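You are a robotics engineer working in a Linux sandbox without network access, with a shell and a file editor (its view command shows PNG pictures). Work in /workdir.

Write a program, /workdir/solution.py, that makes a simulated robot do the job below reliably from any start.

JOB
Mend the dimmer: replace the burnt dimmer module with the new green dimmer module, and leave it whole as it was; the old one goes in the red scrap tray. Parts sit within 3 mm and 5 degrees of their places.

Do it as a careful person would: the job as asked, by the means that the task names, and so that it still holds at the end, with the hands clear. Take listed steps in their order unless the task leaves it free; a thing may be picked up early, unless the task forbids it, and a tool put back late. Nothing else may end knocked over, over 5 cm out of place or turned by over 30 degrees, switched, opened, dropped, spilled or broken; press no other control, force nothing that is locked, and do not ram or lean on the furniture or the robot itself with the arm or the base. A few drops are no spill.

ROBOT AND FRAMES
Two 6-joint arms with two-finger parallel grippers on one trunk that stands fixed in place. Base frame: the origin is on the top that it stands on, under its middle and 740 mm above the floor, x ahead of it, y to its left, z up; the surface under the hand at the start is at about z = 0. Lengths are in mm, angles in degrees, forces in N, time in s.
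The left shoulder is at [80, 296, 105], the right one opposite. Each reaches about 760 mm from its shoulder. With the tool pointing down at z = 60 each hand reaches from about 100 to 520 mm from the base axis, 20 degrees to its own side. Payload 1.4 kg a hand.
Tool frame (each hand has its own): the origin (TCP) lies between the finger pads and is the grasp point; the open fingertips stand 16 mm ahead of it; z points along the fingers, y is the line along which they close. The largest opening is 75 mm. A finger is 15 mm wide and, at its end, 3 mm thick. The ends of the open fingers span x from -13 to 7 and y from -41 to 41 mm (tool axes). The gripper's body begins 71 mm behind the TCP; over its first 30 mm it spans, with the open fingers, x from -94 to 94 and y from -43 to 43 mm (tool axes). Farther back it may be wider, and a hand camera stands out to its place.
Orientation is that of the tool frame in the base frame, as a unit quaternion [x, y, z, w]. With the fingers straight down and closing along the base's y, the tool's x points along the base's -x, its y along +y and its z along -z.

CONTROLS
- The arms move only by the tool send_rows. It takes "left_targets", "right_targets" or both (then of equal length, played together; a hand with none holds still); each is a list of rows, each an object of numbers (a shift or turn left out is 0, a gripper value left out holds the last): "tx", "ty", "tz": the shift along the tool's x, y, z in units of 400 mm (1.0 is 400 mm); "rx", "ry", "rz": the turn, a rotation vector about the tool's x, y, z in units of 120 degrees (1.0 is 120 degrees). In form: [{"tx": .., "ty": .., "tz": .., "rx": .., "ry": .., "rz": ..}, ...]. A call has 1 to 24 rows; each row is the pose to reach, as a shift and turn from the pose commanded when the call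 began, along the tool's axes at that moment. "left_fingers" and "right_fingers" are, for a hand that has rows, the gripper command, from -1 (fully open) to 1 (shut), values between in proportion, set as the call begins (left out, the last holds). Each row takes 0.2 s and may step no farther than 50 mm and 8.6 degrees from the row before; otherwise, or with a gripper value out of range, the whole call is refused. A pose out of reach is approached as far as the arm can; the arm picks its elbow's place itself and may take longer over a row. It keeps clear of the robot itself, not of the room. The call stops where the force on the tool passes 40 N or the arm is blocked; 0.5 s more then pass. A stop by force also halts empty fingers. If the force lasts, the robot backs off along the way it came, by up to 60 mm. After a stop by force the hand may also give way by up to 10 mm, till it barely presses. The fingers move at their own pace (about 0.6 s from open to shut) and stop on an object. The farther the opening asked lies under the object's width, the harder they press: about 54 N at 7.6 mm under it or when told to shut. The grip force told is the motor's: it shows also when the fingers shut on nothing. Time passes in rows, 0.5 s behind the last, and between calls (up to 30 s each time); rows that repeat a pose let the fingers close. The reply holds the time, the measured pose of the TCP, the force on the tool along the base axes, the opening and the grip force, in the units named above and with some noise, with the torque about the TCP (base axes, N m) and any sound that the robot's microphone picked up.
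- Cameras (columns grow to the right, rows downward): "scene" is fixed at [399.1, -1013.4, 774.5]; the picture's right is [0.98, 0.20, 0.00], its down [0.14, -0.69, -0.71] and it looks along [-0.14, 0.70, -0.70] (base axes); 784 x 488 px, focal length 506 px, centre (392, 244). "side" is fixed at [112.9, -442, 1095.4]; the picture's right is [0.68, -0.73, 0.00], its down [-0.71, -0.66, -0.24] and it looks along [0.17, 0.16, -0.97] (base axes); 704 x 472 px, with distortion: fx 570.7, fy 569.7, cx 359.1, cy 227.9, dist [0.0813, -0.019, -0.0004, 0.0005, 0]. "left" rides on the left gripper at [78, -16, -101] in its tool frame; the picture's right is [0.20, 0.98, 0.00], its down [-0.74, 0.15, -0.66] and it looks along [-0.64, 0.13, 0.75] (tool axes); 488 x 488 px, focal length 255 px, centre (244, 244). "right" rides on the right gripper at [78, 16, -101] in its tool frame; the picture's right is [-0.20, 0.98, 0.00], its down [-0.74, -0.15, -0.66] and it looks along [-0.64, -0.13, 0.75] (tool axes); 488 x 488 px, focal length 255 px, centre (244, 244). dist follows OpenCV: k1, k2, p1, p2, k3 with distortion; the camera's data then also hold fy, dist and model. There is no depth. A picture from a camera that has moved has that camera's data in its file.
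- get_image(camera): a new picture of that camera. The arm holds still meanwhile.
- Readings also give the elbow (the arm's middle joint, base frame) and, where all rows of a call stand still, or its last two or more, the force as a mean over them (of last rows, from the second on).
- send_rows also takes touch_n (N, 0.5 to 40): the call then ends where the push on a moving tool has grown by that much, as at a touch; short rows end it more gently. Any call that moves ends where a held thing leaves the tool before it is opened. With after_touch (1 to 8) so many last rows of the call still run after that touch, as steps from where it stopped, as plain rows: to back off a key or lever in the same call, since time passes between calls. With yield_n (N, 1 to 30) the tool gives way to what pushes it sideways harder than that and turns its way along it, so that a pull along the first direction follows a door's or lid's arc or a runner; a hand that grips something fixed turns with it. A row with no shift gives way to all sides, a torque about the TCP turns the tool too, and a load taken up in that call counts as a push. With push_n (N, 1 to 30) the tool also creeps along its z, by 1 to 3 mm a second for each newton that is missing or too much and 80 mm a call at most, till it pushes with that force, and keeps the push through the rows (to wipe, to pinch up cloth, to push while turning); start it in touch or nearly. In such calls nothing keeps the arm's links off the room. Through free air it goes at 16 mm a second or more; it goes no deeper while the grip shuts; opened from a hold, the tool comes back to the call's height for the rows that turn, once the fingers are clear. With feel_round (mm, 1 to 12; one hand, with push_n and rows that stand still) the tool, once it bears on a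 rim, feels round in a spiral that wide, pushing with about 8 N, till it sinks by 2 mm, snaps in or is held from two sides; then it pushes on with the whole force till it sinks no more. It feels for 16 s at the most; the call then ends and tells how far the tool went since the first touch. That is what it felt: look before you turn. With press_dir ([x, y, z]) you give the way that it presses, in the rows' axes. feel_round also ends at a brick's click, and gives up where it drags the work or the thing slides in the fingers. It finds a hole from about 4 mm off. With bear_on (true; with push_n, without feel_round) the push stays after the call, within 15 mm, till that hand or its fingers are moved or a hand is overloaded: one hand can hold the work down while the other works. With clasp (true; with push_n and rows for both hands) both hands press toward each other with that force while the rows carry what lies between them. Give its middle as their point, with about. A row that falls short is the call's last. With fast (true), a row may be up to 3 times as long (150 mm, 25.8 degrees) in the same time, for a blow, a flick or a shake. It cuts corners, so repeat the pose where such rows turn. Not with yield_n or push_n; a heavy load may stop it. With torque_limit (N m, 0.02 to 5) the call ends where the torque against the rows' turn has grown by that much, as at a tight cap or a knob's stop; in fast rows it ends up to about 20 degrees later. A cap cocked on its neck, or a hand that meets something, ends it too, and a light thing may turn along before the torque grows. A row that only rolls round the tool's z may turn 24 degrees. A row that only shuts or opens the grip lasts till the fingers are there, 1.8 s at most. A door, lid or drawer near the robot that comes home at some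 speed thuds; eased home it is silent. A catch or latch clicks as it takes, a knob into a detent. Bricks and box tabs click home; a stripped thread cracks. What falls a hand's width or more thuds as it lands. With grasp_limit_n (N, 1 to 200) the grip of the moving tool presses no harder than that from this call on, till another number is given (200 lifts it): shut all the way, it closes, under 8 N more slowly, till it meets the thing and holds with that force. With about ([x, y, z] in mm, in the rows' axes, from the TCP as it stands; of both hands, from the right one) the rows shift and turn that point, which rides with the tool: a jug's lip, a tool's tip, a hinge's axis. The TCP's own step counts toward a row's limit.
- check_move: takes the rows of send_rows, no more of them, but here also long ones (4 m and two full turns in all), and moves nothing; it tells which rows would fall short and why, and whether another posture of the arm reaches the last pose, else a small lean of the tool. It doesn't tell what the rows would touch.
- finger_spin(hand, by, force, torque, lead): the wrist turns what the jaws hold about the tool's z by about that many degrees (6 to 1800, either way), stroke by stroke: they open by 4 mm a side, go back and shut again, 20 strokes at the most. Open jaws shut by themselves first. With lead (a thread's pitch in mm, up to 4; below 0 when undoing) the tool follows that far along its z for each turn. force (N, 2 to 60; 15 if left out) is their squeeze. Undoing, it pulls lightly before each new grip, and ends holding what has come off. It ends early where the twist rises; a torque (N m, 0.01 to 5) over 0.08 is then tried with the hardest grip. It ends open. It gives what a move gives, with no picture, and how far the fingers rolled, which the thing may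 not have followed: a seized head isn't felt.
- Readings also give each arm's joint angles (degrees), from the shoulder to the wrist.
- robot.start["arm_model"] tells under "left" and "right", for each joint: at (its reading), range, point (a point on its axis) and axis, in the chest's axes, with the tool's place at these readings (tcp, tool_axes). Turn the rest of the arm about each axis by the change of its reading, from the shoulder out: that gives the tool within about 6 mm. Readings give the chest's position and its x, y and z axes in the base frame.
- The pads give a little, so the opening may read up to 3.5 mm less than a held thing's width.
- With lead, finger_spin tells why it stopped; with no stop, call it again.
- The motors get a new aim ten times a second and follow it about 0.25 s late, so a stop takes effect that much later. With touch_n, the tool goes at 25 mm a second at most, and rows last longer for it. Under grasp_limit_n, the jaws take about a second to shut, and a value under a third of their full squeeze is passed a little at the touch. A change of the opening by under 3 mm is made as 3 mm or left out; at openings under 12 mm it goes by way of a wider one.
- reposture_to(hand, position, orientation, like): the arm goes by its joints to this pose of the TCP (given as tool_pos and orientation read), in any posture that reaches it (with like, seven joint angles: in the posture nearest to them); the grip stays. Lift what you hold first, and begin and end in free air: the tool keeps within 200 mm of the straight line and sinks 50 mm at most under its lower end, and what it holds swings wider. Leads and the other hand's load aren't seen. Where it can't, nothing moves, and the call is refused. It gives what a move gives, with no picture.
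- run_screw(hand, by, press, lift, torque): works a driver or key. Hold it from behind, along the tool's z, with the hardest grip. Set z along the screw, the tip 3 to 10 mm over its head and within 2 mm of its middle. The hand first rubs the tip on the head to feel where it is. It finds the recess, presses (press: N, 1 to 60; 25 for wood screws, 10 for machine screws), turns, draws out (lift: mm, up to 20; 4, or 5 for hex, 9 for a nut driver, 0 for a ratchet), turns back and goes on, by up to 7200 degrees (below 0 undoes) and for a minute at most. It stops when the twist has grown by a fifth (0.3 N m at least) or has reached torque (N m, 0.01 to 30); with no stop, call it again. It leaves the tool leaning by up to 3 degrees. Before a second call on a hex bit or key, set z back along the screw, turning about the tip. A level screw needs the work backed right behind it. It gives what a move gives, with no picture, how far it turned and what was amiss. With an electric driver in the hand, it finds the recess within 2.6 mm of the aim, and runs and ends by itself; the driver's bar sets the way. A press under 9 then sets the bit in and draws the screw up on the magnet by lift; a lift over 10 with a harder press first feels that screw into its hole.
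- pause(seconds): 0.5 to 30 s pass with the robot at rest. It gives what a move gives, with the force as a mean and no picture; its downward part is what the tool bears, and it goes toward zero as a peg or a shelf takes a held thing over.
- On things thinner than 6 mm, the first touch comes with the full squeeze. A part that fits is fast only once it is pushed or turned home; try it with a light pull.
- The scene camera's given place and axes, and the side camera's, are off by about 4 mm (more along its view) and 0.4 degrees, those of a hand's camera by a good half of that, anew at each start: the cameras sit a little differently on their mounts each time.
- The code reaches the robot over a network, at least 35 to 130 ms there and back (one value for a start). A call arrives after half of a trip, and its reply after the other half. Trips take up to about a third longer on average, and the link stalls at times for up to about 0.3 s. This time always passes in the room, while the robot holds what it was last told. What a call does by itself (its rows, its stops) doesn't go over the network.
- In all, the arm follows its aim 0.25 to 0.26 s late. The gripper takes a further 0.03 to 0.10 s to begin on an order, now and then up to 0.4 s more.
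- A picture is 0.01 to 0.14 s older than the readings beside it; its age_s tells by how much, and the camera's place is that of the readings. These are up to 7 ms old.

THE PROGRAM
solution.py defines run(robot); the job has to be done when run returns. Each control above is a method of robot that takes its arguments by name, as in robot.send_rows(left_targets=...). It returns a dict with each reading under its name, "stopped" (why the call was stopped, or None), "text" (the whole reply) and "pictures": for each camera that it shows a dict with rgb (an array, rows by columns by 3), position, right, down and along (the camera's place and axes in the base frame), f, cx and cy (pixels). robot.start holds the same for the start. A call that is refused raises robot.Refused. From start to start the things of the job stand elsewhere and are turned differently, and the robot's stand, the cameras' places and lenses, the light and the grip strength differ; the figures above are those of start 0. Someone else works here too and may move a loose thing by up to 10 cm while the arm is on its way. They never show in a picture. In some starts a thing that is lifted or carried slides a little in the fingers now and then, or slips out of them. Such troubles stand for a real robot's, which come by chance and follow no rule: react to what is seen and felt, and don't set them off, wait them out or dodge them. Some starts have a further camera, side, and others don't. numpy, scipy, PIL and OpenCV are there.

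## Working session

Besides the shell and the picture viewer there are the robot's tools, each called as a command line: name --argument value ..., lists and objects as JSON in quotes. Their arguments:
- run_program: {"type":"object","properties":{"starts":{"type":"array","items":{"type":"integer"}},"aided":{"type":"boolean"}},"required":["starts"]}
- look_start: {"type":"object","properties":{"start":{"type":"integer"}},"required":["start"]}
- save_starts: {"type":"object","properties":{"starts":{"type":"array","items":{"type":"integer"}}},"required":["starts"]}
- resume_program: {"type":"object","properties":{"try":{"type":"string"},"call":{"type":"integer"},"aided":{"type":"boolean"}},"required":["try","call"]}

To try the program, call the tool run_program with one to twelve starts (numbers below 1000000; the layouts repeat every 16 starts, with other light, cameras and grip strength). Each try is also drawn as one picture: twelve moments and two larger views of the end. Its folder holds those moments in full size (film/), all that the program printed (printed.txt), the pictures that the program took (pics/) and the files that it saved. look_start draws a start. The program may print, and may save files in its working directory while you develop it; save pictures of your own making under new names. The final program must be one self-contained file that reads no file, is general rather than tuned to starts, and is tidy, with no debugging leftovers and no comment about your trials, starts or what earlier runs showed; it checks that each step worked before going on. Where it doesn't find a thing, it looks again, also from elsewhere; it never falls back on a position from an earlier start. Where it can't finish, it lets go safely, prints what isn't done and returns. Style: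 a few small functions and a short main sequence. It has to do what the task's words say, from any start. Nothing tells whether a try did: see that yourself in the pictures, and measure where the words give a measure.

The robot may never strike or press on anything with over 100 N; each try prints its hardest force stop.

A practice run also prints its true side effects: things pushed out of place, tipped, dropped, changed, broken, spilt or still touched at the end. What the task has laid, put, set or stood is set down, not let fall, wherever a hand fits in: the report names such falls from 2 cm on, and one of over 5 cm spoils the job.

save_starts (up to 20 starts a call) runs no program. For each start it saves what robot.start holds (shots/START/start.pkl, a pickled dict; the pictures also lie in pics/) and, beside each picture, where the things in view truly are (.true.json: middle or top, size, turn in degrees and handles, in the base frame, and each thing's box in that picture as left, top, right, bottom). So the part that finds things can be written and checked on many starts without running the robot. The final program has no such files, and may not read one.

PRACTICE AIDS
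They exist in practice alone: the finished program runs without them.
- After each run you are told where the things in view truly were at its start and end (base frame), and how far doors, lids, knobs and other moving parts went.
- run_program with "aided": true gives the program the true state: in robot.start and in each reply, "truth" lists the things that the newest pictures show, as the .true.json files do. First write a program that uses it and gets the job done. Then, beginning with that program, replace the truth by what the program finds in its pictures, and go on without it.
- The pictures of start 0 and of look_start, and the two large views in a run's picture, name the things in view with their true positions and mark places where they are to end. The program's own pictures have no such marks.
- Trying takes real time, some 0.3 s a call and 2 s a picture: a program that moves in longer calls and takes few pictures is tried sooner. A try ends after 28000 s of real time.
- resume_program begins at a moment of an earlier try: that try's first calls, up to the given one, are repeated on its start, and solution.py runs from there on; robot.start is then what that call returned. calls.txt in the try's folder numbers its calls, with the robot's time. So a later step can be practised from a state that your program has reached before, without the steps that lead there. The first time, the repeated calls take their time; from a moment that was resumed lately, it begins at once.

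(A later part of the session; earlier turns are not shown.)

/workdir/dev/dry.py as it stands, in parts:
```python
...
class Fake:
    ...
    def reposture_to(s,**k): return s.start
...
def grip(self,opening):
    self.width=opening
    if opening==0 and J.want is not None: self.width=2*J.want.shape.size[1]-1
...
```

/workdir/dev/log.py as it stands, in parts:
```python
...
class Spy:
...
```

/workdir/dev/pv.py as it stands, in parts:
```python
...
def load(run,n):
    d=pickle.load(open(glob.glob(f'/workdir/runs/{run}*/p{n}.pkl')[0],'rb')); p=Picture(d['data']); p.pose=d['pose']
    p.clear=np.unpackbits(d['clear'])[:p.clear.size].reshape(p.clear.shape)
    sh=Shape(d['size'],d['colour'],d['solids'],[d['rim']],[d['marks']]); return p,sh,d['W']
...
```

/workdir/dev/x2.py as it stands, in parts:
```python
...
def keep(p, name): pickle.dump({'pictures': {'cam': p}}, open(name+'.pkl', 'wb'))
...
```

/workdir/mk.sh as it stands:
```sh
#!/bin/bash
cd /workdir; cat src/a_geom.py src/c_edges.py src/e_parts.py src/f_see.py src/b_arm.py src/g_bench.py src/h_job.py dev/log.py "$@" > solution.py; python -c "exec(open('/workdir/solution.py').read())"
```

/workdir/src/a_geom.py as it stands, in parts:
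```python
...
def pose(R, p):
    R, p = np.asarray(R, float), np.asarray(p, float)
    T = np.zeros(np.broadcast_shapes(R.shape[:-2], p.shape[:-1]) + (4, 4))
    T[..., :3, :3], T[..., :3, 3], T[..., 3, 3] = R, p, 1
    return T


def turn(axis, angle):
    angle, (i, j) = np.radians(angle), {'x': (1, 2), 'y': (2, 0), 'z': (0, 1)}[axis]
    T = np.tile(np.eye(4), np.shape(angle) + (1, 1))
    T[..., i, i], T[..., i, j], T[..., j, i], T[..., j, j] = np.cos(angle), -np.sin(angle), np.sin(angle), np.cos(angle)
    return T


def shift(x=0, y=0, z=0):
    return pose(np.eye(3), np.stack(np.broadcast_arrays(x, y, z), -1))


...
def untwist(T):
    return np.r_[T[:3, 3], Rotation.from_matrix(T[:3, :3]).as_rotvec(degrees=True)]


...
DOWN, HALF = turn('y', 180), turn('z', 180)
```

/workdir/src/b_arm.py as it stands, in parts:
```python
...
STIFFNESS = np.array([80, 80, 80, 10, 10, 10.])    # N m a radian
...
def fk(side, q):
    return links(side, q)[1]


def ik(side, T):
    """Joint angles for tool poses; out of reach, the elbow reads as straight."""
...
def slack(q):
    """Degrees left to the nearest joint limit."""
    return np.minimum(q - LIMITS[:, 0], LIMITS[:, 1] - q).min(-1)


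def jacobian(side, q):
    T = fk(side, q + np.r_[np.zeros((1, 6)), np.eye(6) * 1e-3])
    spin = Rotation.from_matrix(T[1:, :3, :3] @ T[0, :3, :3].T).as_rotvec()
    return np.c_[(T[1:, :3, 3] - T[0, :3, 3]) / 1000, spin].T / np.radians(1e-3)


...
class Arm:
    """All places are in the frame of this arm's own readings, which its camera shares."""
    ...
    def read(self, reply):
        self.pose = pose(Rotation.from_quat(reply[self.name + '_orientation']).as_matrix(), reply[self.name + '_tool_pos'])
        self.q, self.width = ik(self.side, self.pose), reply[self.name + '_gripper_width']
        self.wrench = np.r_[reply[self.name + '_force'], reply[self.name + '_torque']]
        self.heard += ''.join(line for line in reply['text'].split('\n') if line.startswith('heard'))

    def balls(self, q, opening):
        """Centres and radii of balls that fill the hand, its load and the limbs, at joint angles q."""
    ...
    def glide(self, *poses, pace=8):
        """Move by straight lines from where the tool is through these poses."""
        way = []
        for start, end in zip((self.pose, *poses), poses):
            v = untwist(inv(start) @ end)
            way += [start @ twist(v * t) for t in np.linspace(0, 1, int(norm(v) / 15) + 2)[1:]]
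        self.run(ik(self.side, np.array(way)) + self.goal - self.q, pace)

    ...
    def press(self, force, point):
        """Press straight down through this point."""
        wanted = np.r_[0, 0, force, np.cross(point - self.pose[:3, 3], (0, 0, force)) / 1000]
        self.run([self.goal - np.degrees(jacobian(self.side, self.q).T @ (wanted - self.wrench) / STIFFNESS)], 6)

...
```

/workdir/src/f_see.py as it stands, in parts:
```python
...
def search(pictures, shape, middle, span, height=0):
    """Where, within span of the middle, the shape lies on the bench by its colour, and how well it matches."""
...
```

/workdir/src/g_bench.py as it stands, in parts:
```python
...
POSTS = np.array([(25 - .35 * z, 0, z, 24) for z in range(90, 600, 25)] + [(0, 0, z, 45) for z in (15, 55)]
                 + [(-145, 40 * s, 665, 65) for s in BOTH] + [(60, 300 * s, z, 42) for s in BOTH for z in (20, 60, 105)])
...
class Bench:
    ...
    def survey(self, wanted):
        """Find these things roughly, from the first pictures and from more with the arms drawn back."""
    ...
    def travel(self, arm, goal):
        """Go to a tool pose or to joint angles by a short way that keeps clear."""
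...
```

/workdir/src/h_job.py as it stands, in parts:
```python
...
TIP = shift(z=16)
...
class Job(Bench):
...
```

```bash
cd /workdir; cut -c1-200 runs/030_start12/printed.txt | sed -n 7,50p
```

```text
== place 200 -200 100 40 [-66.62  29.97 106.6    4.2   -8.56 -79.67]
  travel left spread 20 least 37.66 ends 48.96 
8 dq [0.33 2.64 1.62 5.8  1.98 0.82] dev 57 rot 10.2 F [-1.   0.1  7. ] moved [-0.75  1.43 -1.73]
14 dq [-0.12  5.01  3.63 12.14  3.69  2.07] dev 115 rot 21.0 F [ 0.7 -1.3 13.4] moved [-6.1   2.53 -4.45]
19 dq [ 0.31  6.76  4.64 15.03  6.34  2.87] dev 147 rot 27.0 F [-0.9  1.2 19.1] moved [-6.15  5.7  -8.3 ]
23 dq [ 0.03  7.61  5.95 19.78  7.34  3.83] dev 180 rot 34.0 F [ 0.1 -1.1 20.8] moved [-10.31   6.65 -14.14]
      !! 18 send_rows [] stopped in row 8 (left hand): the arm was blocked (hand on something outside); the commanded pose is now the measured one
the left arm was stopped: stopped in row 8 (left hand): the arm was blocked (hand on something outside); the commanded pose is now the measured one
== place 200 -150 100 25 [-65.12  28.09 100.32  27.33  -6.23 -76.46]
  travel left spread 20 least 46.47 ends 46.47 
8 dq [ 0.7   0.6   2.3  -1.47  0.95  0.21] dev 19 rot 1.9 F [-2.5  0.3  6.6] moved [-0.15  1.53 -1.11]
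14 dq [-0.01  3.13  3.81  4.19  1.95  1.24] dev 66 rot 11.2 F [ 1.  -2.  13.5] moved [-5.61  2.58 -2.74]
19 dq [0.26 4.63 4.41 4.51 4.69 1.52] dev 84 rot 14.3 F [-0.9 -0.4 18.6] moved [-4.01  4.23 -4.57]
23 dq [-0.14  6.13  4.77  7.18  5.85  1.97] dev 106 rot 19.0 F [ 0.6 -1.7 22.2] moved [-7.78  5.46 -6.68]
26 dq [0.14 6.73 5.17 7.49 7.79 2.04] dev 115 rot 20.9 F [ 0.4 -1.2 24.9] moved [ -7.39   7.01 -11.45]
29 dq [0.28 8.   5.65 8.57 9.79 2.3 ] dev 132 rot 24.3 F [-0.6 -1.8 28.8] moved [ -7.26   7.84 -12.46]
32 dq [-0.06  8.85  6.15  8.71  9.95  2.4 ] dev 141 rot 25.7 F [-0.2  2.7 31.5] moved [-10.28   6.97 -13.07]
      !! 32 send_rows [] stopped in row 9 (left hand): the arm was blocked (hand on something outside); the commanded pose is now the measured one
the left arm was stopped: stopped in row 9 (left hand): the arm was blocked (hand on something outside); the commanded pose is now the measured one
== place 220 100 130 40 [-69.8  -29.51 166.17   5.05  12.57  74.58]
  travel left spread 20 least 32.5 ends 44.45 
8 dq [-0.14  3.68  3.58 -2.59 -3.25 -2.04] dev 38 rot 5.8 F [-1.4 -0.5  8.4] moved [-3.45 -1.32 -2.36]
14 dq [-0.27  4.92  4.7   1.67 -5.49 -2.98] dev 69 rot 12.6 F [ 0.4 -2.4 10.7] moved [-7.77 -0.89 -5.67]
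19 dq [-0.64  6.6   6.13  5.74 -8.01 -4.29] dev 104 rot 20.2 F [-0.3 -2.7 12. ] moved [-9.45 -1.32 -6.17]
23 dq [ -0.92   8.15   8.5   12.04 -12.69  -5.62] dev 156 rot 31.6 F [ 1.2 -2.  12.3] moved [-9.45 -1.32 -6.17]
26 dq [ -0.95  10.15  11.64  20.92 -16.76  -7.07] dev 220 rot 46.1 F [ 1.3 -3.1 12.3] moved [-9.45 -1.32 -6.17]
the left arm cannot reach there
== place 220 100 40 40 [-29.67  24.1  112.09  60.06 -37.07  25.81]
  travel left spread 20 least 42.24 ends 42.24 
8 dq [ 7.48 25.83 12.09 -5.66 12.41  2.5 ] dev 178 rot 32.1 F [ 7.2 -2.2  9.6] moved [-0.87  1.03 -0.72]
14 dq [  8.34  26.09   9.24 -16.83  15.13   4.59] dev 189 rot 20.1 F [-3.4  2.9 13. ] moved [ 3.68  1.86 -2.86]
19 dq [  8.19  27.55  11.9  -14.16  19.23   5.66] dev 205 rot 27.1 F [ 5.8 -1.4 19.8] moved [ 1.13  1.15 -2.98]
23 dq [  8.91  27.29   9.69 -24.01  21.09   7.19] dev 215 rot 20.1 F [-6.7  3.2 21.2] moved [ 4.73  2.66 -4.45]
26 dq [  8.31  28.72  12.68 -18.03  23.71   7.46] dev 223 rot 27.9 F [ 4.9 -1.8 25.5] moved [ 0.81  2.43 -4.5 ]
29 dq [  8.97  28.84  10.51 -27.21  24.85   8.39] dev 232 rot 23.0 F [-5.   2.5 28.6] moved [ 4.88  3.19 -5.5 ]
32 dq [  8.61  30.37  12.42 -21.58  26.56   8.56] dev 236 rot 28.5 F [ 4.5 -1.9 31.7] moved [ 0.22  3.13 -5.88]
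35 dq [  9.11  30.2   10.65 -30.85  27.36   9.87] dev 246 rot 24.8 F [-3.1  3.1 34.2] moved [ 5.17  3.39 -6.46]
== place 440 60 150 0 [-26.67  43.27  69.83  66.9    0.   -86.67]
  travel left spread 20 least 53.47 ends 53.47 
8 dq [ 17.01  25.35  20.49   2.93  -1.02 -27.99] dev 316 rot 58.6 F [-1.7  1.8  0.1] moved [-28.33  35.11 -40.7 ]
14 dq [ 17.7   28.62  25.01   4.99  -3.09 -27.8 ] dev 348 rot 66.0 F [ 0.8 -3.9 11.3] moved [-29.41  39.92 -44.81]
19 dq [ 16.81  31.4   24.76   0.62  -7.54 -27.98] dev 361 rot 66.0 F [-0.1 -0.2 19.1] moved [-31.01  36.04 -46.11]
23 dq [ 16.78  32.1   26.22   0.09  -9.08 -26.83] dev 369 rot 67.4 F [ 0.9 -0.1 21. ] moved [-31.82  36.02 -47.32]
26 dq [ 17.12  32.79  28.06  -2.4   -9.94 -27.04] dev 379 rot 68.2 F [-1.5  1.1 24.6] moved [-31.99  37.85 -49.54]
```

```bash
cd /workdir; cat > dev/e21.py <<'E'

def run(robot):
    robot = Spy(robot)
    job = Job(robot)
    job.survey([job.tray, job.dimmer, job.new])
    arm = job.arms[0]
    arm.grip(0)
    def sync():
        arm.aim = shift(z=60) @ arm.pose
        arm.read(robot.reposture_to(hand=arm.name, position=arm.aim[:3, 3].tolist(), orientation=Rotation.from_matrix(arm.aim[:3, :3]).as_quat().tolist()))
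        arm.goal = ik(1, arm.aim)
    last = {}
    class Tap:
        def __getattr__(s, n):
            def f(**k):
                r = getattr(robot, n)(**k); last['r'] = r; return r
            return f
    arm.robot = Tap()
    for (x, y), toward, lean in (((200, -180), 100, 10), ((200, -20), 100, 45), ((200, -20), 25, 42), ((420, 100), 150, 0), ((220, 100), 130, 40)):
        opts = [shift(x, y, 0) @ turn('z', toward) @ turn('y', lean) @ turn('z', s) @ DOWN @ inv(TIP) for s in (0, 90, -90, 180)]
        T = max(opts[1:3], key=lambda T: slack(ik(1, T)))
        print('== place', x, y, toward, lean, ik(1, T))
        try:
            job.travel(arm, shift(z=70) @ T)
            arm.glide(shift(z=25) @ T)
            for _ in range(8):
                height = arm.pose[2, 3]
                arm.run([ik(arm.side, shift(z=-8) @ fk(arm.side, arm.goal))], 3)
                if height - arm.pose[2, 3] < 3: break
            P = arm.pose
            for f in (8, 14, 18, 21, 23, 25, 27, 29, 31, 33, 35, 37):
                wanted = np.r_[0, 0, f, np.cross((arm.pose @ TIP)[:3, 3] - arm.pose[:3, 3], (0, 0, f)) / 1000]
                dq = -np.degrees(jacobian(1, arm.q).T @ wanted / STIFFNESS)
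                arm.run([arm.q + dq], 6)
                d = inv(arm.pose) @ arm.aim
                txt = [l for l in last['r']['text'].split('\n') if ':' not in l[:26]]
                print(f, 'dq', arm.goal + arm.drag - arm.q, 'dev', round(norm(d[:3, 3])), 'rot', round(norm(untwist(d)[3:]), 1), 'F', arm.wrench[:3], 'moved', (arm.pose @ TIP - P @ TIP)[:3, 3], txt)
            print(last['r']['text'])
            arm.press(8, (arm.pose @ TIP)[:3, 3])
        except Trouble as t:
            print(t, 'dq', dq)
        sync()
E
./mk.sh dev/e21.py
```

```text
(no output)
```

run_program --starts '[12]' --aided true

```text
start 12: the program ran to its end; ended at 183 s after 94 calls; force stops 2, the hardest at 40 N; side effects: none; picture: runs/031_start12/film.png
truly, at the start (base frame, mm): dimmer base middle [313.0, -82.0, 6.0], turned -32.0 degrees; green dimmer module middle [258.0, -452.0, 20.0], turned -61.0 degrees; dimmer cover middle [313.0, -82.0, 21.0], turned -32.0 degrees; dimmer knob middle [313.0, -82.0, 43.0], turned -32.0 degrees; red scrap tray top [344.0, 306.0, 4.0], turned -51.0 degrees; scrap tray middle [344.0, 306.0, 15.0], turned -51.0 degrees; masking tape middle [698.0, 290.0, 13.0], turned -6.0 degrees; leaflet middle [591.0, -30.0, 133.0], turned -104.0 degrees; bench bin middle [718.0, 470.0, 30.0], turned -92.0 degrees; bench bin middle [718.0, -530.0, 30.0], turned -88.0 degrees
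truly, at the end (base frame, mm): dimmer base middle [313.0, -82.0, 6.0], turned -33.0 degrees; green dimmer module middle [258.0, -452.0, 20.0], turned -61.0 degrees; dimmer cover middle [313.0, -82.0, 21.0], turned -33.0 degrees; dimmer knob middle [313.0, -82.0, 43.0], turned -30.0 degrees; red scrap tray top [344.0, 306.0, 4.0], turned -51.0 degrees; scrap tray middle [344.0, 306.0, 15.0], turned -51.0 degrees; leaflet middle [591.0, -30.0, 133.0], turned -104.0 degrees
] moved [-11.21  -0.3   -7.79] ["left hand out of reach, approached as far as the arm can: row 1 (row 1: the arm would meet the robot's body; short by 4.0 mm and 1.0 degrees)", "left joints allow a turn about the tool's z of: [0.0, -50.0]"]
31 dq [ -0.22   5.72   8.67  25.55 -11.08  -5.33] dev 196 rot 41.3 F [-2.4  3.  21.4] moved [-11.21  -0.3   -7.79] ["left hand out of reach, approached as far as the arm can: row 1 (row 1: the arm would meet the robot's body; short by 6.0 mm and 1.0 degrees)", "left joints allow a turn about the tool's z of: [0.0, -50.0]"]
33 dq [ -0.22   6.04   9.18  27.16 -11.75  -5.64] dev 207 rot 43.8 F [-2.9  2.1 20.6] moved [-11.21  -0.3   -7.79] ["left hand out of reach, approached as far as the arm can: row 1 (row 1: the arm would meet the robot's body; short by 6.0 mm and 1.0 degrees)", "left joints allow a turn about the tool's z of: [0.0, -50.0]"]
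35 dq [ -0.22   6.36   9.69  28.76 -12.42  -5.96] dev 218 rot 46.4 F [-3.1  2.3 21.1] moved [-11.21  -0.3   -7.79] ["left hand out of reach, approached as far as the arm can: row 1 (row 1: the arm would meet the robot's body; short by 6.0 mm and 1.0 degrees)", "left joints allow a turn about the tool's z of: [0.0, -50.0]"]
37 dq [ -0.22   6.68  10.21  30.37 -13.08  -6.27] dev 229 rot 48.9 F [-2.3  2.4 21.5] moved [-11.21  -0.3   -7.79] ["left hand out of reach, approached as far as the arm can: row 1 (row 1: the arm would meet the robot's body; short by 6.0 mm and 1.0 degrees)", "left joints allow a turn about the tool's z of: [0.0, -50.0]"]
clock: 179.0
left_tool_pos: [204.4, 102.4, 16.0]
left_orientation: [0.889, 0.315, 0.092, 0.318]
left_force: [-2.3, 2.4, 21.5]
left_torque: [-0.16, -0.01, 0.0]
left_gripper_width: 0.0
left_gripper_force: 0.0
left_joint angles: [70.6, -30.7, 0.0, 164.4, 8.8, 100.1, -73.8]
left_elbow: [22.1, 408.0, 331.9]
left hand out of reach, approached as far as the arm can: row 1 (row 1: the arm would meet the robot's body; short by 6.0 mm and 1.0 degrees)
right_tool_pos: [182.3, -518.5, 251.1]
right_orientation: [0.483, 0.822, -0.157, 0.258]
right_force: [0.1, 0.1, 0.2]
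right_torque: [-0.02, 0.01, -0.01]
right_gripper_width: 74.9
right_gripper_force: 0.0
right_joint angles: [-60.2, -20.8, 0.0, 95.9, 69.7, 90.9, 0.4]
right_elbow: [22.9, -236.1, 351.9]
left joints allow a turn about the tool's z of: [0.0, -50.0]
chest position: [-0.1, -0.1, 105.0]
chest axes: [[1.0, 0.0, 0.0002], [0.0, 1.0, 0.0001], [-0.0002, -0.0001, 1.0]]
stops so far: 3, the hardest at 40 N
```

```bash
cd /workdir; cut -c1-260 runs/031_start12/printed.txt | sed -n 7,200p | grep -v "^left_\|^right_\|^chest\|^clock" | awk '/^== /{n=0} {n++} n<=2 || n>5'
```

```text
== place 200 -180 100 10 [-68.05  46.97  64.24  59.    -2.06 -78.22]
  travel left spread 20 least 40.64 ends 43.35 
21 dq [-0.11  7.57  5.03  4.09  6.28  1.27] dev 104 rot 17.9 F [ 0.6 -0.7 23. ] moved [-5.66  4.7  -6.25] ["left joints allow a turn about the tool's z of: [200.0, -40.0]"]
23 dq [-0.19  8.46  5.17  4.53  6.8   1.34] dev 112 rot 19.5 F [ 0.8  1.7 25. ] moved [-5.97  5.13 -7.06] ["left joints allow a turn about the tool's z of: [200.0, -40.0]"]
25 dq [-0.2   8.89  5.7   4.74  7.4   1.38] dev 120 rot 20.8 F [ 1.2 -1.3 27.3] moved [-6.41  5.5  -9.07] ["left joints allow a turn about the tool's z of: [200.0, -40.0]"]
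27 dq [-0.16  9.38  6.14  4.79  7.88  1.47] dev 126 rot 21.9 F [ 1.3 -0.3 27.8] moved [ -7.15   6.22 -12.29] ["left joints allow a turn about the tool's z of: [200.0, -40.0]"]
29 dq [-0.19 10.49  6.24  5.02  8.43  1.07] dev 136 rot 23.4 F [ 1.4  0.3 30.5] moved [ -7.45   6.32 -12.79] ["left joints allow a turn about the tool's z of: [200.0, -40.0]"]
31 dq [-0.25 10.93  7.    5.02  9.05  1.47] dev 144 rot 24.8 F [ 0.9 -2.1 33.2] moved [ -7.48   6.35 -13.39] ["left joints allow a turn about the tool's z of: [200.0, -40.0]"]
33 dq [ 0.03 11.83  6.99  5.49  9.56  1.53] dev 152 rot 26.2 F [ 2.3 -1.3 35.9] moved [ -7.38   6.65 -13.89] ["left joints allow a turn about the tool's z of: [200.0, -40.0]"]
35 dq [ 0.02 12.36  7.73  5.45 10.07  1.65] dev 160 rot 27.6 F [ 1.6 -4.3 39. ] moved [ -5.78   7.28 -14.  ] ["left joints allow a turn about the tool's z of: [200.0, -40.0]"]
37 dq [ 0.19 13.07  7.89  5.77 10.69  1.65] dev 167 rot 28.9 F [-1.1  0.8 38.8] moved [ -6.02   7.81 -14.6 ] ["left joints allow a turn about the tool's z of: [200.0, -40.0]"]
left joints allow a turn about the tool's z of: [200.0, -40.0]
== place 200 -20 100 45 [-49.04   1.01 149.54 -11.17 -21.33 -67.01]
  travel left spread 0 least 24.7 ends 37.53 
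21 dq [ 0.07  5.23  5.21 16.32 10.92  3.83] dev 134 rot 28.0 F [ 0.1 -1.2 22.9] moved [-9.49  4.89 -9.26] ["left joints allow a turn about the tool's z of: [200.0, -50.0]"]
23 dq [-0.06  5.7   5.5  18.   11.95  4.5 ] dev 146 rot 30.6 F [ 0.1  1.2 25.9] moved [-10.94   4.66  -9.63] ["left joints allow a turn about the tool's z of: [50.0, -50.0]"]
25 dq [-0.01  6.18  6.09 19.17 12.73  4.8 ] dev 157 rot 32.9 F [ 0.2  0.3 27.8] moved [-12.06   4.46  -9.94] ["left joints allow a turn about the tool's z of: [40.0, -50.0]"]
27 dq [-0.04  6.62  6.49 20.64 13.8   5.18] dev 168 rot 35.4 F [ 2.1 -0.2 28.4] moved [-13.52   4.36 -10.14] ["left joints allow a turn about the tool's z of: [40.0, -50.0]"]
      !! 39 send_rows [] stopped in row 5 (left hand): the arm was blocked (hand on something outside); the commanded pose is now the measured one
the left arm was stopped: stopped in row 5 (left hand): the arm was blocked (hand on something outside); the commanded pose is now the measured one dq [ 0.    6.27  6.31 21.41 14.01  5.13]
== place 200 -20 25 42 [-48.88  41.24  84.94  67.85 -40.    21.25]
  travel left spread 20 least 24.01 ends 24.01 
21 dq [ -0.14   5.77   2.29 -11.42  10.83   1.88] dev 75 rot 11.8 F [-2.9  3.9 23.2] moved [ 10.2    7.93 -15.54] ["left joints allow a turn about the tool's z of: [90.0, -150.0]"]
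23 dq [ -0.17   6.1    2.74 -12.52  11.95   3.6 ] dev 82 rot 13.6 F [ 0.4  0.3 25.7] moved [ 10.56   8.34 -16.18] ["left joints allow a turn about the tool's z of: [90.0, -150.0]"]
25 dq [ -0.21   6.28   3.26 -13.78  13.06   4.08] dev 88 rot 15.0 F [ 0.4  0.3 26.7] moved [ 10.56   8.45 -16.58] ["left joints allow a turn about the tool's z of: [80.0, -150.0]"]
27 dq [ -0.23   6.8    3.13 -14.67  14.09   4.6 ] dev 94 rot 16.3 F [ 2.9 -1.5 30. ] moved [  9.83   9.16 -17.47] ["left joints allow a turn about the tool's z of: [80.0, -150.0]"]
29 dq [ -0.13   7.1    3.7  -16.1   14.95   4.81] dev 101 rot 17.3 F [ 0.9 -1.5 31.7] moved [  9.92   9.7  -17.88] ["left joints allow a turn about the tool's z of: [80.0, -150.0]"]
31 dq [ -0.03   7.63   3.62 -16.96  15.95   5.21] dev 107 rot 18.5 F [ 0.9 -1.8 34. ] moved [ 10.33  10.39 -18.78] ["left joints allow a turn about the tool's z of: [80.0, -160.0]"]
33 dq [  0.12   7.61   4.15 -18.34  16.77   5.43] dev 112 rot 19.6 F [ 1.4 -2.2 34.7] moved [ 10.8   11.48 -21.08] ["left joints allow a turn about the tool's z of: [80.0, -160.0]"]
35 dq [  0.13   8.33   4.11 -19.58  17.83   5.73] dev 119 rot 20.9 F [-0.1 -2.6 38.4] moved [ 10.98  11.99 -22.27] ["left joints allow a turn about the tool's z of: [80.0, -160.0]"]
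      !! 56 send_rows [] stopped in row 4 (left hand): the force on the tool passed its limit at 40 N (the readings are from after the stop); the commanded pose is now the measured one
the left arm was stopped: stopped in row 4 (left hand): the force on the tool passed its limit at 40 N (the readings are from after the stop); the commanded pose is now the measured one dq [ -0.     8.18   3.64 -20.22  18.05   5.65]
== place 420 100 150 0 [-35.16  34.62  84.3   61.08  -0.    84.84]
  travel left spread 0 least 21.86 ends 21.86 
21 dq [-0.22  6.51  3.93 -1.25 -5.69  0.43] dev 70 rot 10.8 F [ 1.6  0.5 22.8] moved [-3.71 -1.78 -5.1 ] ["left joints allow a turn about the tool's z of: [30.0, -210.0]"]
23 dq [-0.18  6.98  4.63 -1.63 -6.29  0.46] dev 77 rot 11.8 F [-0.2  0.8 26.8] moved [-3.83 -1.86 -5.6 ] ["left joints allow a turn about the tool's z of: [30.0, -210.0]"]
25 dq [-0.23  7.37  4.82 -1.67 -6.63  0.52] dev 81 rot 12.4 F [ 1.3  0.6 26.7] moved [-4.61 -1.63 -7.9 ] ["left joints allow a turn about the tool's z of: [30.0, -210.0]"]
27 dq [-0.07  7.93  5.08 -1.9  -7.16  0.71] dev 86 rot 13.2 F [ 0.7 -0.8 29.9] moved [ -5.37  -1.39 -10.09] ["left joints allow a turn about the tool's z of: [30.0, -210.0]"]
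29 dq [-0.2   8.66  5.5  -2.31 -7.54 -0.21] dev 94 rot 14.0 F [-0.6  2.1 31.2] moved [ -5.7   -1.71 -10.59] ["left joints allow a turn about the tool's z of: [30.0, -210.0]"]
31 dq [-0.19  9.2   5.85 -2.45 -8.06 -0.11] dev 99 rot 14.9 F [ 1.2  0.1 34.2] moved [ -5.7   -2.01 -10.89] ["left joints allow a turn about the tool's z of: [30.0, -210.0]"]
33 dq [-0.22  9.79  6.11 -2.53 -8.53 -0.24] dev 105 rot 15.8 F [ 1.   0.9 35.8] moved [ -5.7   -2.01 -11.29] ["left joints allow a turn about the tool's z of: [30.0, -210.0]"]
35 dq [-0.17 10.41  6.32 -2.6  -9.01 -0.16] dev 111 rot 16.7 F [ 1.7  0.4 37.3] moved [ -6.1   -2.11 -11.69] ["left joints allow a turn about the tool's z of: [30.0, -210.0]"]
      !! 75 send_rows [] stopped in row 4 (left hand): the force on the tool passed its limit at 40 N (the readings are from after the stop); the commanded pose is now the measured one
the left arm was stopped: stopped in row 4 (left hand): the force on the tool passed its limit at 40 N (the readings are from after the stop); the commanded pose is now the measured one dq [-0.   10.15  6.12 -2.19 -8.76  0.23]
== place 220 100 130 40 [-69.8  -29.51 166.17   5.05  12.57  74.58]
  travel left spread 20 least 44.45 ends 44.45 
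21 dq [-0.17  4.11  6.13 17.49 -7.76 -3.71] dev 138 rot 28.6 F [-2.5  1.4 20.3] moved [-11.21  -0.3   -7.79] ["left hand out of reach, approached as far as the arm can: row 1 (row 1: the arm would meet the robot's body; short by 5.0 mm and 1.0 degrees)", "left
23 dq [-0.22  4.44  6.61 19.12 -8.41 -4.07] dev 150 rot 31.1 F [-2.6  2.9 21.5] moved [-11.21  -0.3   -7.79] ["left hand out of reach, approached as far as the arm can: row 1 (row 1: the arm would meet the robot's body; short by 6.0 mm and 1.0 degrees)", "left
25 dq [-0.22  4.76  7.12 20.73 -9.07 -4.38] dev 161 rot 33.7 F [-2.9  2.5 21.3] moved [-11.21  -0.3   -7.79] ["left hand out of reach, approached as far as the arm can: row 1 (row 1: the arm would meet the robot's body; short by 5.0 mm and 1.0 degrees)", "left
27 dq [-0.22  5.08  7.64 22.34 -9.74 -4.7 ] dev 173 rot 36.2 F [-2.7  2.8 21.3] moved [-11.21  -0.3   -7.79] ["left hand out of reach, approached as far as the arm can: row 1 (row 1: the arm would meet the robot's body; short by 4.0 mm and 1.0 degrees)", "left
29 dq [ -0.22   5.4    8.15  23.94 -10.41  -5.01] dev 184 rot 38.8 F [-2.5  2.5 21.2] moved [-11.21  -0.3   -7.79] ["left hand out of reach, approached as far as the arm can: row 1 (row 1: the arm would meet the robot's body; short by 4.0 mm and 1.0 degrees)",
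31 dq [ -0.22   5.72   8.67  25.55 -11.08  -5.33] dev 196 rot 41.3 F [-2.4  3.  21.4] moved [-11.21  -0.3   -7.79] ["left hand out of reach, approached as far as the arm can: row 1 (row 1: the arm would meet the robot's body; short by 6.0 mm and 1.0 degrees)",
33 dq [ -0.22   6.04   9.18  27.16 -11.75  -5.64] dev 207 rot 43.8 F [-2.9  2.1 20.6] moved [-11.21  -0.3   -7.79] ["left hand out of reach, approached as far as the arm can: row 1 (row 1: the arm would meet the robot's body; short by 6.0 mm and 1.0 degrees)",
35 dq [ -0.22   6.36   9.69  28.76 -12.42  -5.96] dev 218 rot 46.4 F [-3.1  2.3 21.1] moved [-11.21  -0.3   -7.79] ["left hand out of reach, approached as far as the arm can: row 1 (row 1: the arm would meet the robot's body; short by 6.0 mm and 1.0 degrees)",
37 dq [ -0.22   6.68  10.21  30.37 -13.08  -6.27] dev 229 rot 48.9 F [-2.3  2.4 21.5] moved [-11.21  -0.3   -7.79] ["left hand out of reach, approached as far as the arm can: row 1 (row 1: the arm would meet the robot's body; short by 6.0 mm and 1.0 degrees)",
left hand out of reach, approached as far as the arm can: row 1 (row 1: the arm would meet the robot's body; short by 6.0 mm and 1.0 degrees)
left joints allow a turn about the tool's z of: [0.0, -50.0]
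stops so far: 3, the hardest at 40 N
```

```bash
cd /workdir; cat > /tmp/t2.py <<'E'
exec(open('/workdir/dev/lib.py').read())
class A: side=1; load=None; skew=np.eye(4)
q0=ik(1,pose(Rotation.from_quat([0.889,0.315,0.092,0.318]).as_matrix(),[204.4,102.4,16]))
print(q0)
for dq in ([0,0,0,0,0,0],[-.17,3.6,5.3,15,-6.7,-3.2],[-.17,4.11,6.13,17.49,-7.76,-3.71]):
    q=q0+dq; c,r=Arm.balls(A,q,0); d=norm(c[:,None]-POSTS[:,:3],axis=-1)-r[:,None]-POSTS[:,3]
    i,j=np.unravel_index(d.argmin(),d.shape); print(q,fk(1,q)[:3,3],d.min(),i,c[i],POSTS[j])
E
python /tmp/t2.py; grep -n "^1[48] dq" runs/031_start12/printed.txt | tail -2 | cut -c1-300
```

```text
[-70.64 -30.74 164.41   8.79  10.1   73.77]
[-70.64 -30.74 164.41   8.79  10.1   73.77] [204.4 102.4  16. ] 52.066652647105485 26 [ 42.03 351.16 229.8 ] [ 60. 300. 105.  42.]
[-70.81 -27.14 169.71  23.79   3.4   70.57] [153.75 186.59 -52.47] 38.4254192068054 33 [ 78.67 246.35 213.45] [ 60. 300. 105.  42.]
[-70.81 -26.63 170.54  26.28   2.34  70.06] [144.98 202.18 -59.21] 26.900746318630112 14 [110.8  227.39  12.96] [ 60. 300.  20.  42.]
87:14 dq [ 0.22  3.17  4.13 11.62 -4.68 -2.13] dev 94 rot 19.3 F [-2.6  2.6 19.7] moved [-9.32 -0.91 -5.74] ["left joints allow a turn about the tool's z of: [10.0, -60.0]"]
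88:18 dq [-0.03  3.62  5.06 15.27 -6.56 -3.02] dev 119 rot 24.7 F [-1.8  1.3 20.8] moved [-11.11  -0.2   -7.89] ["left hand out of reach, approached as far as the arm can: row 4 (row 4: the arm would meet the robot's body; short by 7.0 mm and 1.0 degrees)", "left joints allow a turn about the tool's
```

```bash
cd /workdir; cat > dev/e22.py <<'E'

def run(robot):
    job = Job(robot)
    job.survey([job.tray, job.dimmer, job.new])
    arm = job.arms[0]
    rng = np.random.default_rng(1)
    out = []
    for swing in (-75, -40, 0):
        job.travel(arm, np.array([swing, -10, 140, 30, 0, 0.]))
        n = 0
        while n < 70:
            q = np.array([swing + rng.uniform(-25, 15), rng.uniform(-45, 25), rng.uniform(135, 173), rng.uniform(-10, 85), rng.uniform(-45, 45), rng.uniform(-110, 110)])
            T = fk(1, q); c, r = arm.balls(q, 75); keep = np.r_[0:26, 30:len(r)]
            d = norm(c[keep, None] - POSTS[:, :3], axis=-1) - r[keep, None] - POSTS[:, 3]
            if not (-10 < d.min() < 70 and -110 < T[2, 3] < 120 and T[2, 2] < -.5): continue
            n += 1
            way = fk(1, np.linspace(arm.goal, q, 7)[1:])
            rows = [dict(zip(('tx', 'ty', 'tz', 'rx', 'ry', 'rz'), (untwist(U) / np.repeat([400, 120], 3)).tolist())) for U in inv(arm.aim) @ way]
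            t = robot.check_move(left_targets=rows)['text']
            out.append((q, t))
    _pk.dump(out, open('chk.pkl', 'wb'))
    for q, t in out[:4]: print(q, t[:400])
E
./mk.sh dev/e22.py
```

```text
(no output)
```

run_program --starts '[12]' --aided true

```text
start 12: the program ran to its end; ended at 72 s after 221 calls; force stops 0; side effects: dim scrap is still touched; picture: runs/032_start12/film.png
truly, at the start (base frame, mm): dimmer base middle [313.0, -82.0, 6.0], turned -32.0 degrees; green dimmer module middle [258.0, -452.0, 20.0], turned -61.0 degrees; dimmer cover middle [313.0, -82.0, 21.0], turned -32.0 degrees; dimmer knob middle [313.0, -82.0, 43.0], turned -32.0 degrees; red scrap tray top [344.0, 306.0, 4.0], turned -51.0 degrees; scrap tray middle [344.0, 306.0, 15.0], turned -51.0 degrees; masking tape middle [698.0, 290.0, 13.0], turned -6.0 degrees; leaflet middle [591.0, -30.0, 133.0], turned -104.0 degrees; bench bin middle [718.0, 470.0, 30.0], turned -92.0 degrees; bench bin middle [718.0, -530.0, 30.0], turned -88.0 degrees
truly, at the end (base frame, mm): dimmer base middle [313.0, -82.0, 6.0], turned -32.0 degrees; green dimmer module middle [258.0, -452.0, 20.0], turned -61.0 degrees; dimmer cover middle [313.0, -82.0, 21.0], turned -32.0 degrees; dimmer knob middle [313.0, -82.0, 43.0], turned -32.0 degrees; red scrap tray top [344.0, 306.0, 4.0], turned -51.0 degrees; scrap tray middle [344.0, 306.0, 15.0], turned -51.0 degrees; masking tape middle [698.0, 290.0, 13.0], turned -6.0 degrees; leaflet middle [591.0, -30.0, 133.0], turned -104.0 degrees
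  travel left spread 20 least 37.83 ends 37.83 
  travel right spread 20 least 35.65 ends 35.65 
survey leaflet 1.01 [ 590.32  -23.45    0.     -0.     -0.   -103.67] 
survey scrap tray 0.66 [335.69 315.83   0.     0.     0.   -52.05] 
survey dimmer 0.87 [310.44 -74.24   0.     0.     0.   -32.55] 
survey new module 0.99 [ 246.41 -447.13    0.      0.      0.    118.56] 
  travel left spread 20 least -2.71 ends -2.71 
  travel left spread 20 least -2.71 ends -2.71 
  travel left spread 20 least -20.96 ends -20.96 
[-91.86 -26.64 163.51  16.64  -1.33 105.76] every row is in reach
[-61.53   5.74 155.57  16.3  -30.54 103.38] every row is in reach
[-89.04 -44.5  159.54  58.39  30.2  -47.99] left hand would fall short: row 6 (row 6: the arm would meet the robot's body; short by 18.0 mm and 6.0 degrees; no clear posture reaches the last pose from here; it does with the tool turned by [13.0, 2.0, 7.0] degrees about the base axes)
[-66.75 -40.61 166.37   5.63 -11.24 -40.32] every row is in reach
```

```bash
cd /workdir; cat > /tmp/t3.py <<'E'
exec(open('/workdir/dev/lib.py').read())
import re
class A: side=1; load=None; skew=np.eye(4)
D=pickle.load(open(glob.glob('runs/032*/chk.pkl')[0],'rb'))
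R=[]
for q,t in D:
    c,r=Arm.balls(A,q,75); keep=np.r_[0:26,30:len(r)]
    d=norm(c[keep,None]-POSTS[:,:3],axis=-1)-r[keep,None]-POSTS[:,3]; i,j=np.unravel_index(d.argmin(),d.shape)
    m=re.search(r'\(row (\d): (.*?); short by ([\d.]+)',t)
    R.append((d.min(),bool(m),q,keep[i],j,m and m.groups(),fk(1,q)[:3,3]))
for lo in range(-10,70,10):
    s=[x for x in R if lo<=x[0]<lo+10]; print(lo,len(s),sum(x[1] for x in s))
for x in sorted(R,key=lambda x:-x[0]):
    if x[1] and x[0]>15: print(round(x[0]),x[2].round(),x[3],POSTS[x[4]],x[5],x[6].round())
E
python /tmp/t3.py
```

```text
-10 31 27
0 32 25
10 23 15
20 36 12
30 24 5
40 28 3
50 22 2
60 14 0
57 [-66.   6. 158.  17.  25. -55.] 15 [ 60. 300.  20.  42.] ('2', "the arm would meet the robot's body", '27.0') [154. 187. -91.]
55 [-50.  17. 148.  34.  -2. -39.] 15 [ 60. 300.  20.  42.] ('3', "the arm would meet the robot's body", '8.0') [108. 194. -78.]
48 [-43. -19. 164.   3. -12. -15.] 23 [ 60. 300.  20.  42.] ('4', "the arm would meet the robot's body", '9.0') [187. 119. -31.]
46 [-79. -36. 155.  42.  -0. -65.] 4 [ 0.  0. 55. 45.] ('6', "the arm would meet the robot's body", '12.0') [ 52. 125.  20.]
41 [  2. -22. 168.   2. -38. -23.] 23 [ 60. 300.  60.  42.] ('6', "the arm would meet the robot's body", '6.0') [236. 189.  -7.]
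36 [-43. -30. 159.  14. -17.   6.] 23 [ 60. 300.  60.  42.] ('5', "the arm would meet the robot's body", '5.0') [197. 115.  16.]
35 [-67. -21. 161.  11. -13. -25.] 2 [ 0.  0. 15. 45.] ('3', "the arm would meet the robot's body", '12.0') [ 88.  87. -19.]
33 [-83.   3. 148.  48.  21. -81.] 35 [ 0.  0. 55. 45.] ('5', "the arm would meet the robot's body", '12.0') [ 92. 179. -46.]
31 [-89.  -5. 166.  15. -20.  71.] 14 [ 60. 300.  20.  42.] ('2', "the arm would meet the robot's body", '28.0') [ 46. 163. -89.]
31 [-83.  16. 150.  38.  39. -59.] 35 [ 0.  0. 55. 45.] ('2', "the arm would meet the robot's body", '27.0') [147. 210. -63.]
29 [-70. -14. 143.  76. -43. -43.] 17 [ 60. 300. 105.  42.] ('4', "the arm would meet the robot's body", '34.0') [-40. 176. 110.]
29 [-62. -42. 170.  30.  35. -57.] 22 [ 60. 300. 105.  42.] ('2', "the arm would meet the robot's body", '5.0') [183. 209. -26.]
29 [-92. -12. 150.  48. -22. -88.] 16 [ 0.  0. 55. 45.] ('3', "the arm would meet the robot's body", '36.0') [-50. 154.  12.]
28 [-54.  22. 143.  28. -35.  14.] 23 [ 60. 300.  20.  42.] ('4', "the arm would meet the robot's body", '12.0') [ 81. 127. -73.]
28 [ -93.  -11.  149.   49.   -0. -102.] 14 [ 0.  0. 55. 45.] ('5', "the arm would meet the robot's body", '8.0') [  8. 147. -18.]
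27 [-61. -13. 167.  -5. -10.  13.] 23 [ 60. 300.  20.  42.] ('2', "the arm would meet the robot's body", '16.0') [143. 108. -59.]
26 [-95. -11. 149.  42.   9.  31.] 23 [ 60. 300. 105.  42.] ('4', "the arm would meet the robot's body", '12.0') [ 97. 152. -11.]
25 [ -52.  -13.  148.   61.   25. -106.] 17 [ 60. 300. 105.  42.] ('6', "the arm would meet the robot's body", '13.0') [158. 228.  -6.]
24 [-99. -32. 161.  44. -31.  99.] 14 [ 60. 300.  60.  42.] ('4', "the arm would meet the robot's body", '17.0') [ -9. 163. -14.]
22 [-88.  22. 145.  58.  42.  58.] 35 [ 0.  0. 15. 45.] ('4', "the arm would meet the robot's body", '14.0') [201. 211.  18.]
22 [-33.  19. 138.  53. -40.  18.] 23 [ 60. 300. 105.  42.] ('6', "the arm would meet the robot's body", '8.0') [107. 154.  -9.]
21 [-91.  -3. 155.  32.   7.  69.] 35 [ 0.  0. 55. 45.] ('2', "the arm would meet the robot's body", '7.0') [119. 158. -52.]
20 [-52.  -6. 143.  77. -41.  83.] 8 [ 60. 300. 105.  42.] ('4', "the arm would meet the robot's body", '24.0') [ 42. 199.  43.]
19 [-92. -18. 144.  70. -10. 104.] 16 [ 60. 300. 105.  42.] ('4', "the arm would meet the robot's body", '16.0') [ 68. 184.  22.]
18 [-94.  -9. 140.  58. -20. -80.] 18 [ 0.  0. 55. 45.] ('2', "the arm would meet the robot's body", '6.0') [-48. 148.  38.]
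18 [-74. -25. 162.  11. -16.   9.] 12 [ 0.  0. 55. 45.] ('2', "the arm would meet the robot's body", '6.0') [ 80.  87. -15.]
17 [-87. -23. 165.  20.  21. -29.] 23 [ 60. 300.  20.  42.] ('2', "the arm would meet the robot's body", '18.0') [110. 154. -46.]
17 [-71. -11. 165.  24.   4. -29.] 23 [ 60. 300.  20.  42.] ('2', "the arm would meet the robot's body", '30.0') [ 83. 201. -72.]
16 [ -1. -17. 136.  59. -44.  33.] 23 [ 60. 300. 105.  42.] ('6', "the arm would meet the robot's body", '16.0') [212. 198.  79.]
16 [-72.   6. 166.  16.  11.  67.] 14 [ 60. 300.  20.  42.] ('2', "the arm would meet the robot's body", '37.0') [159. 230. -90.]
```

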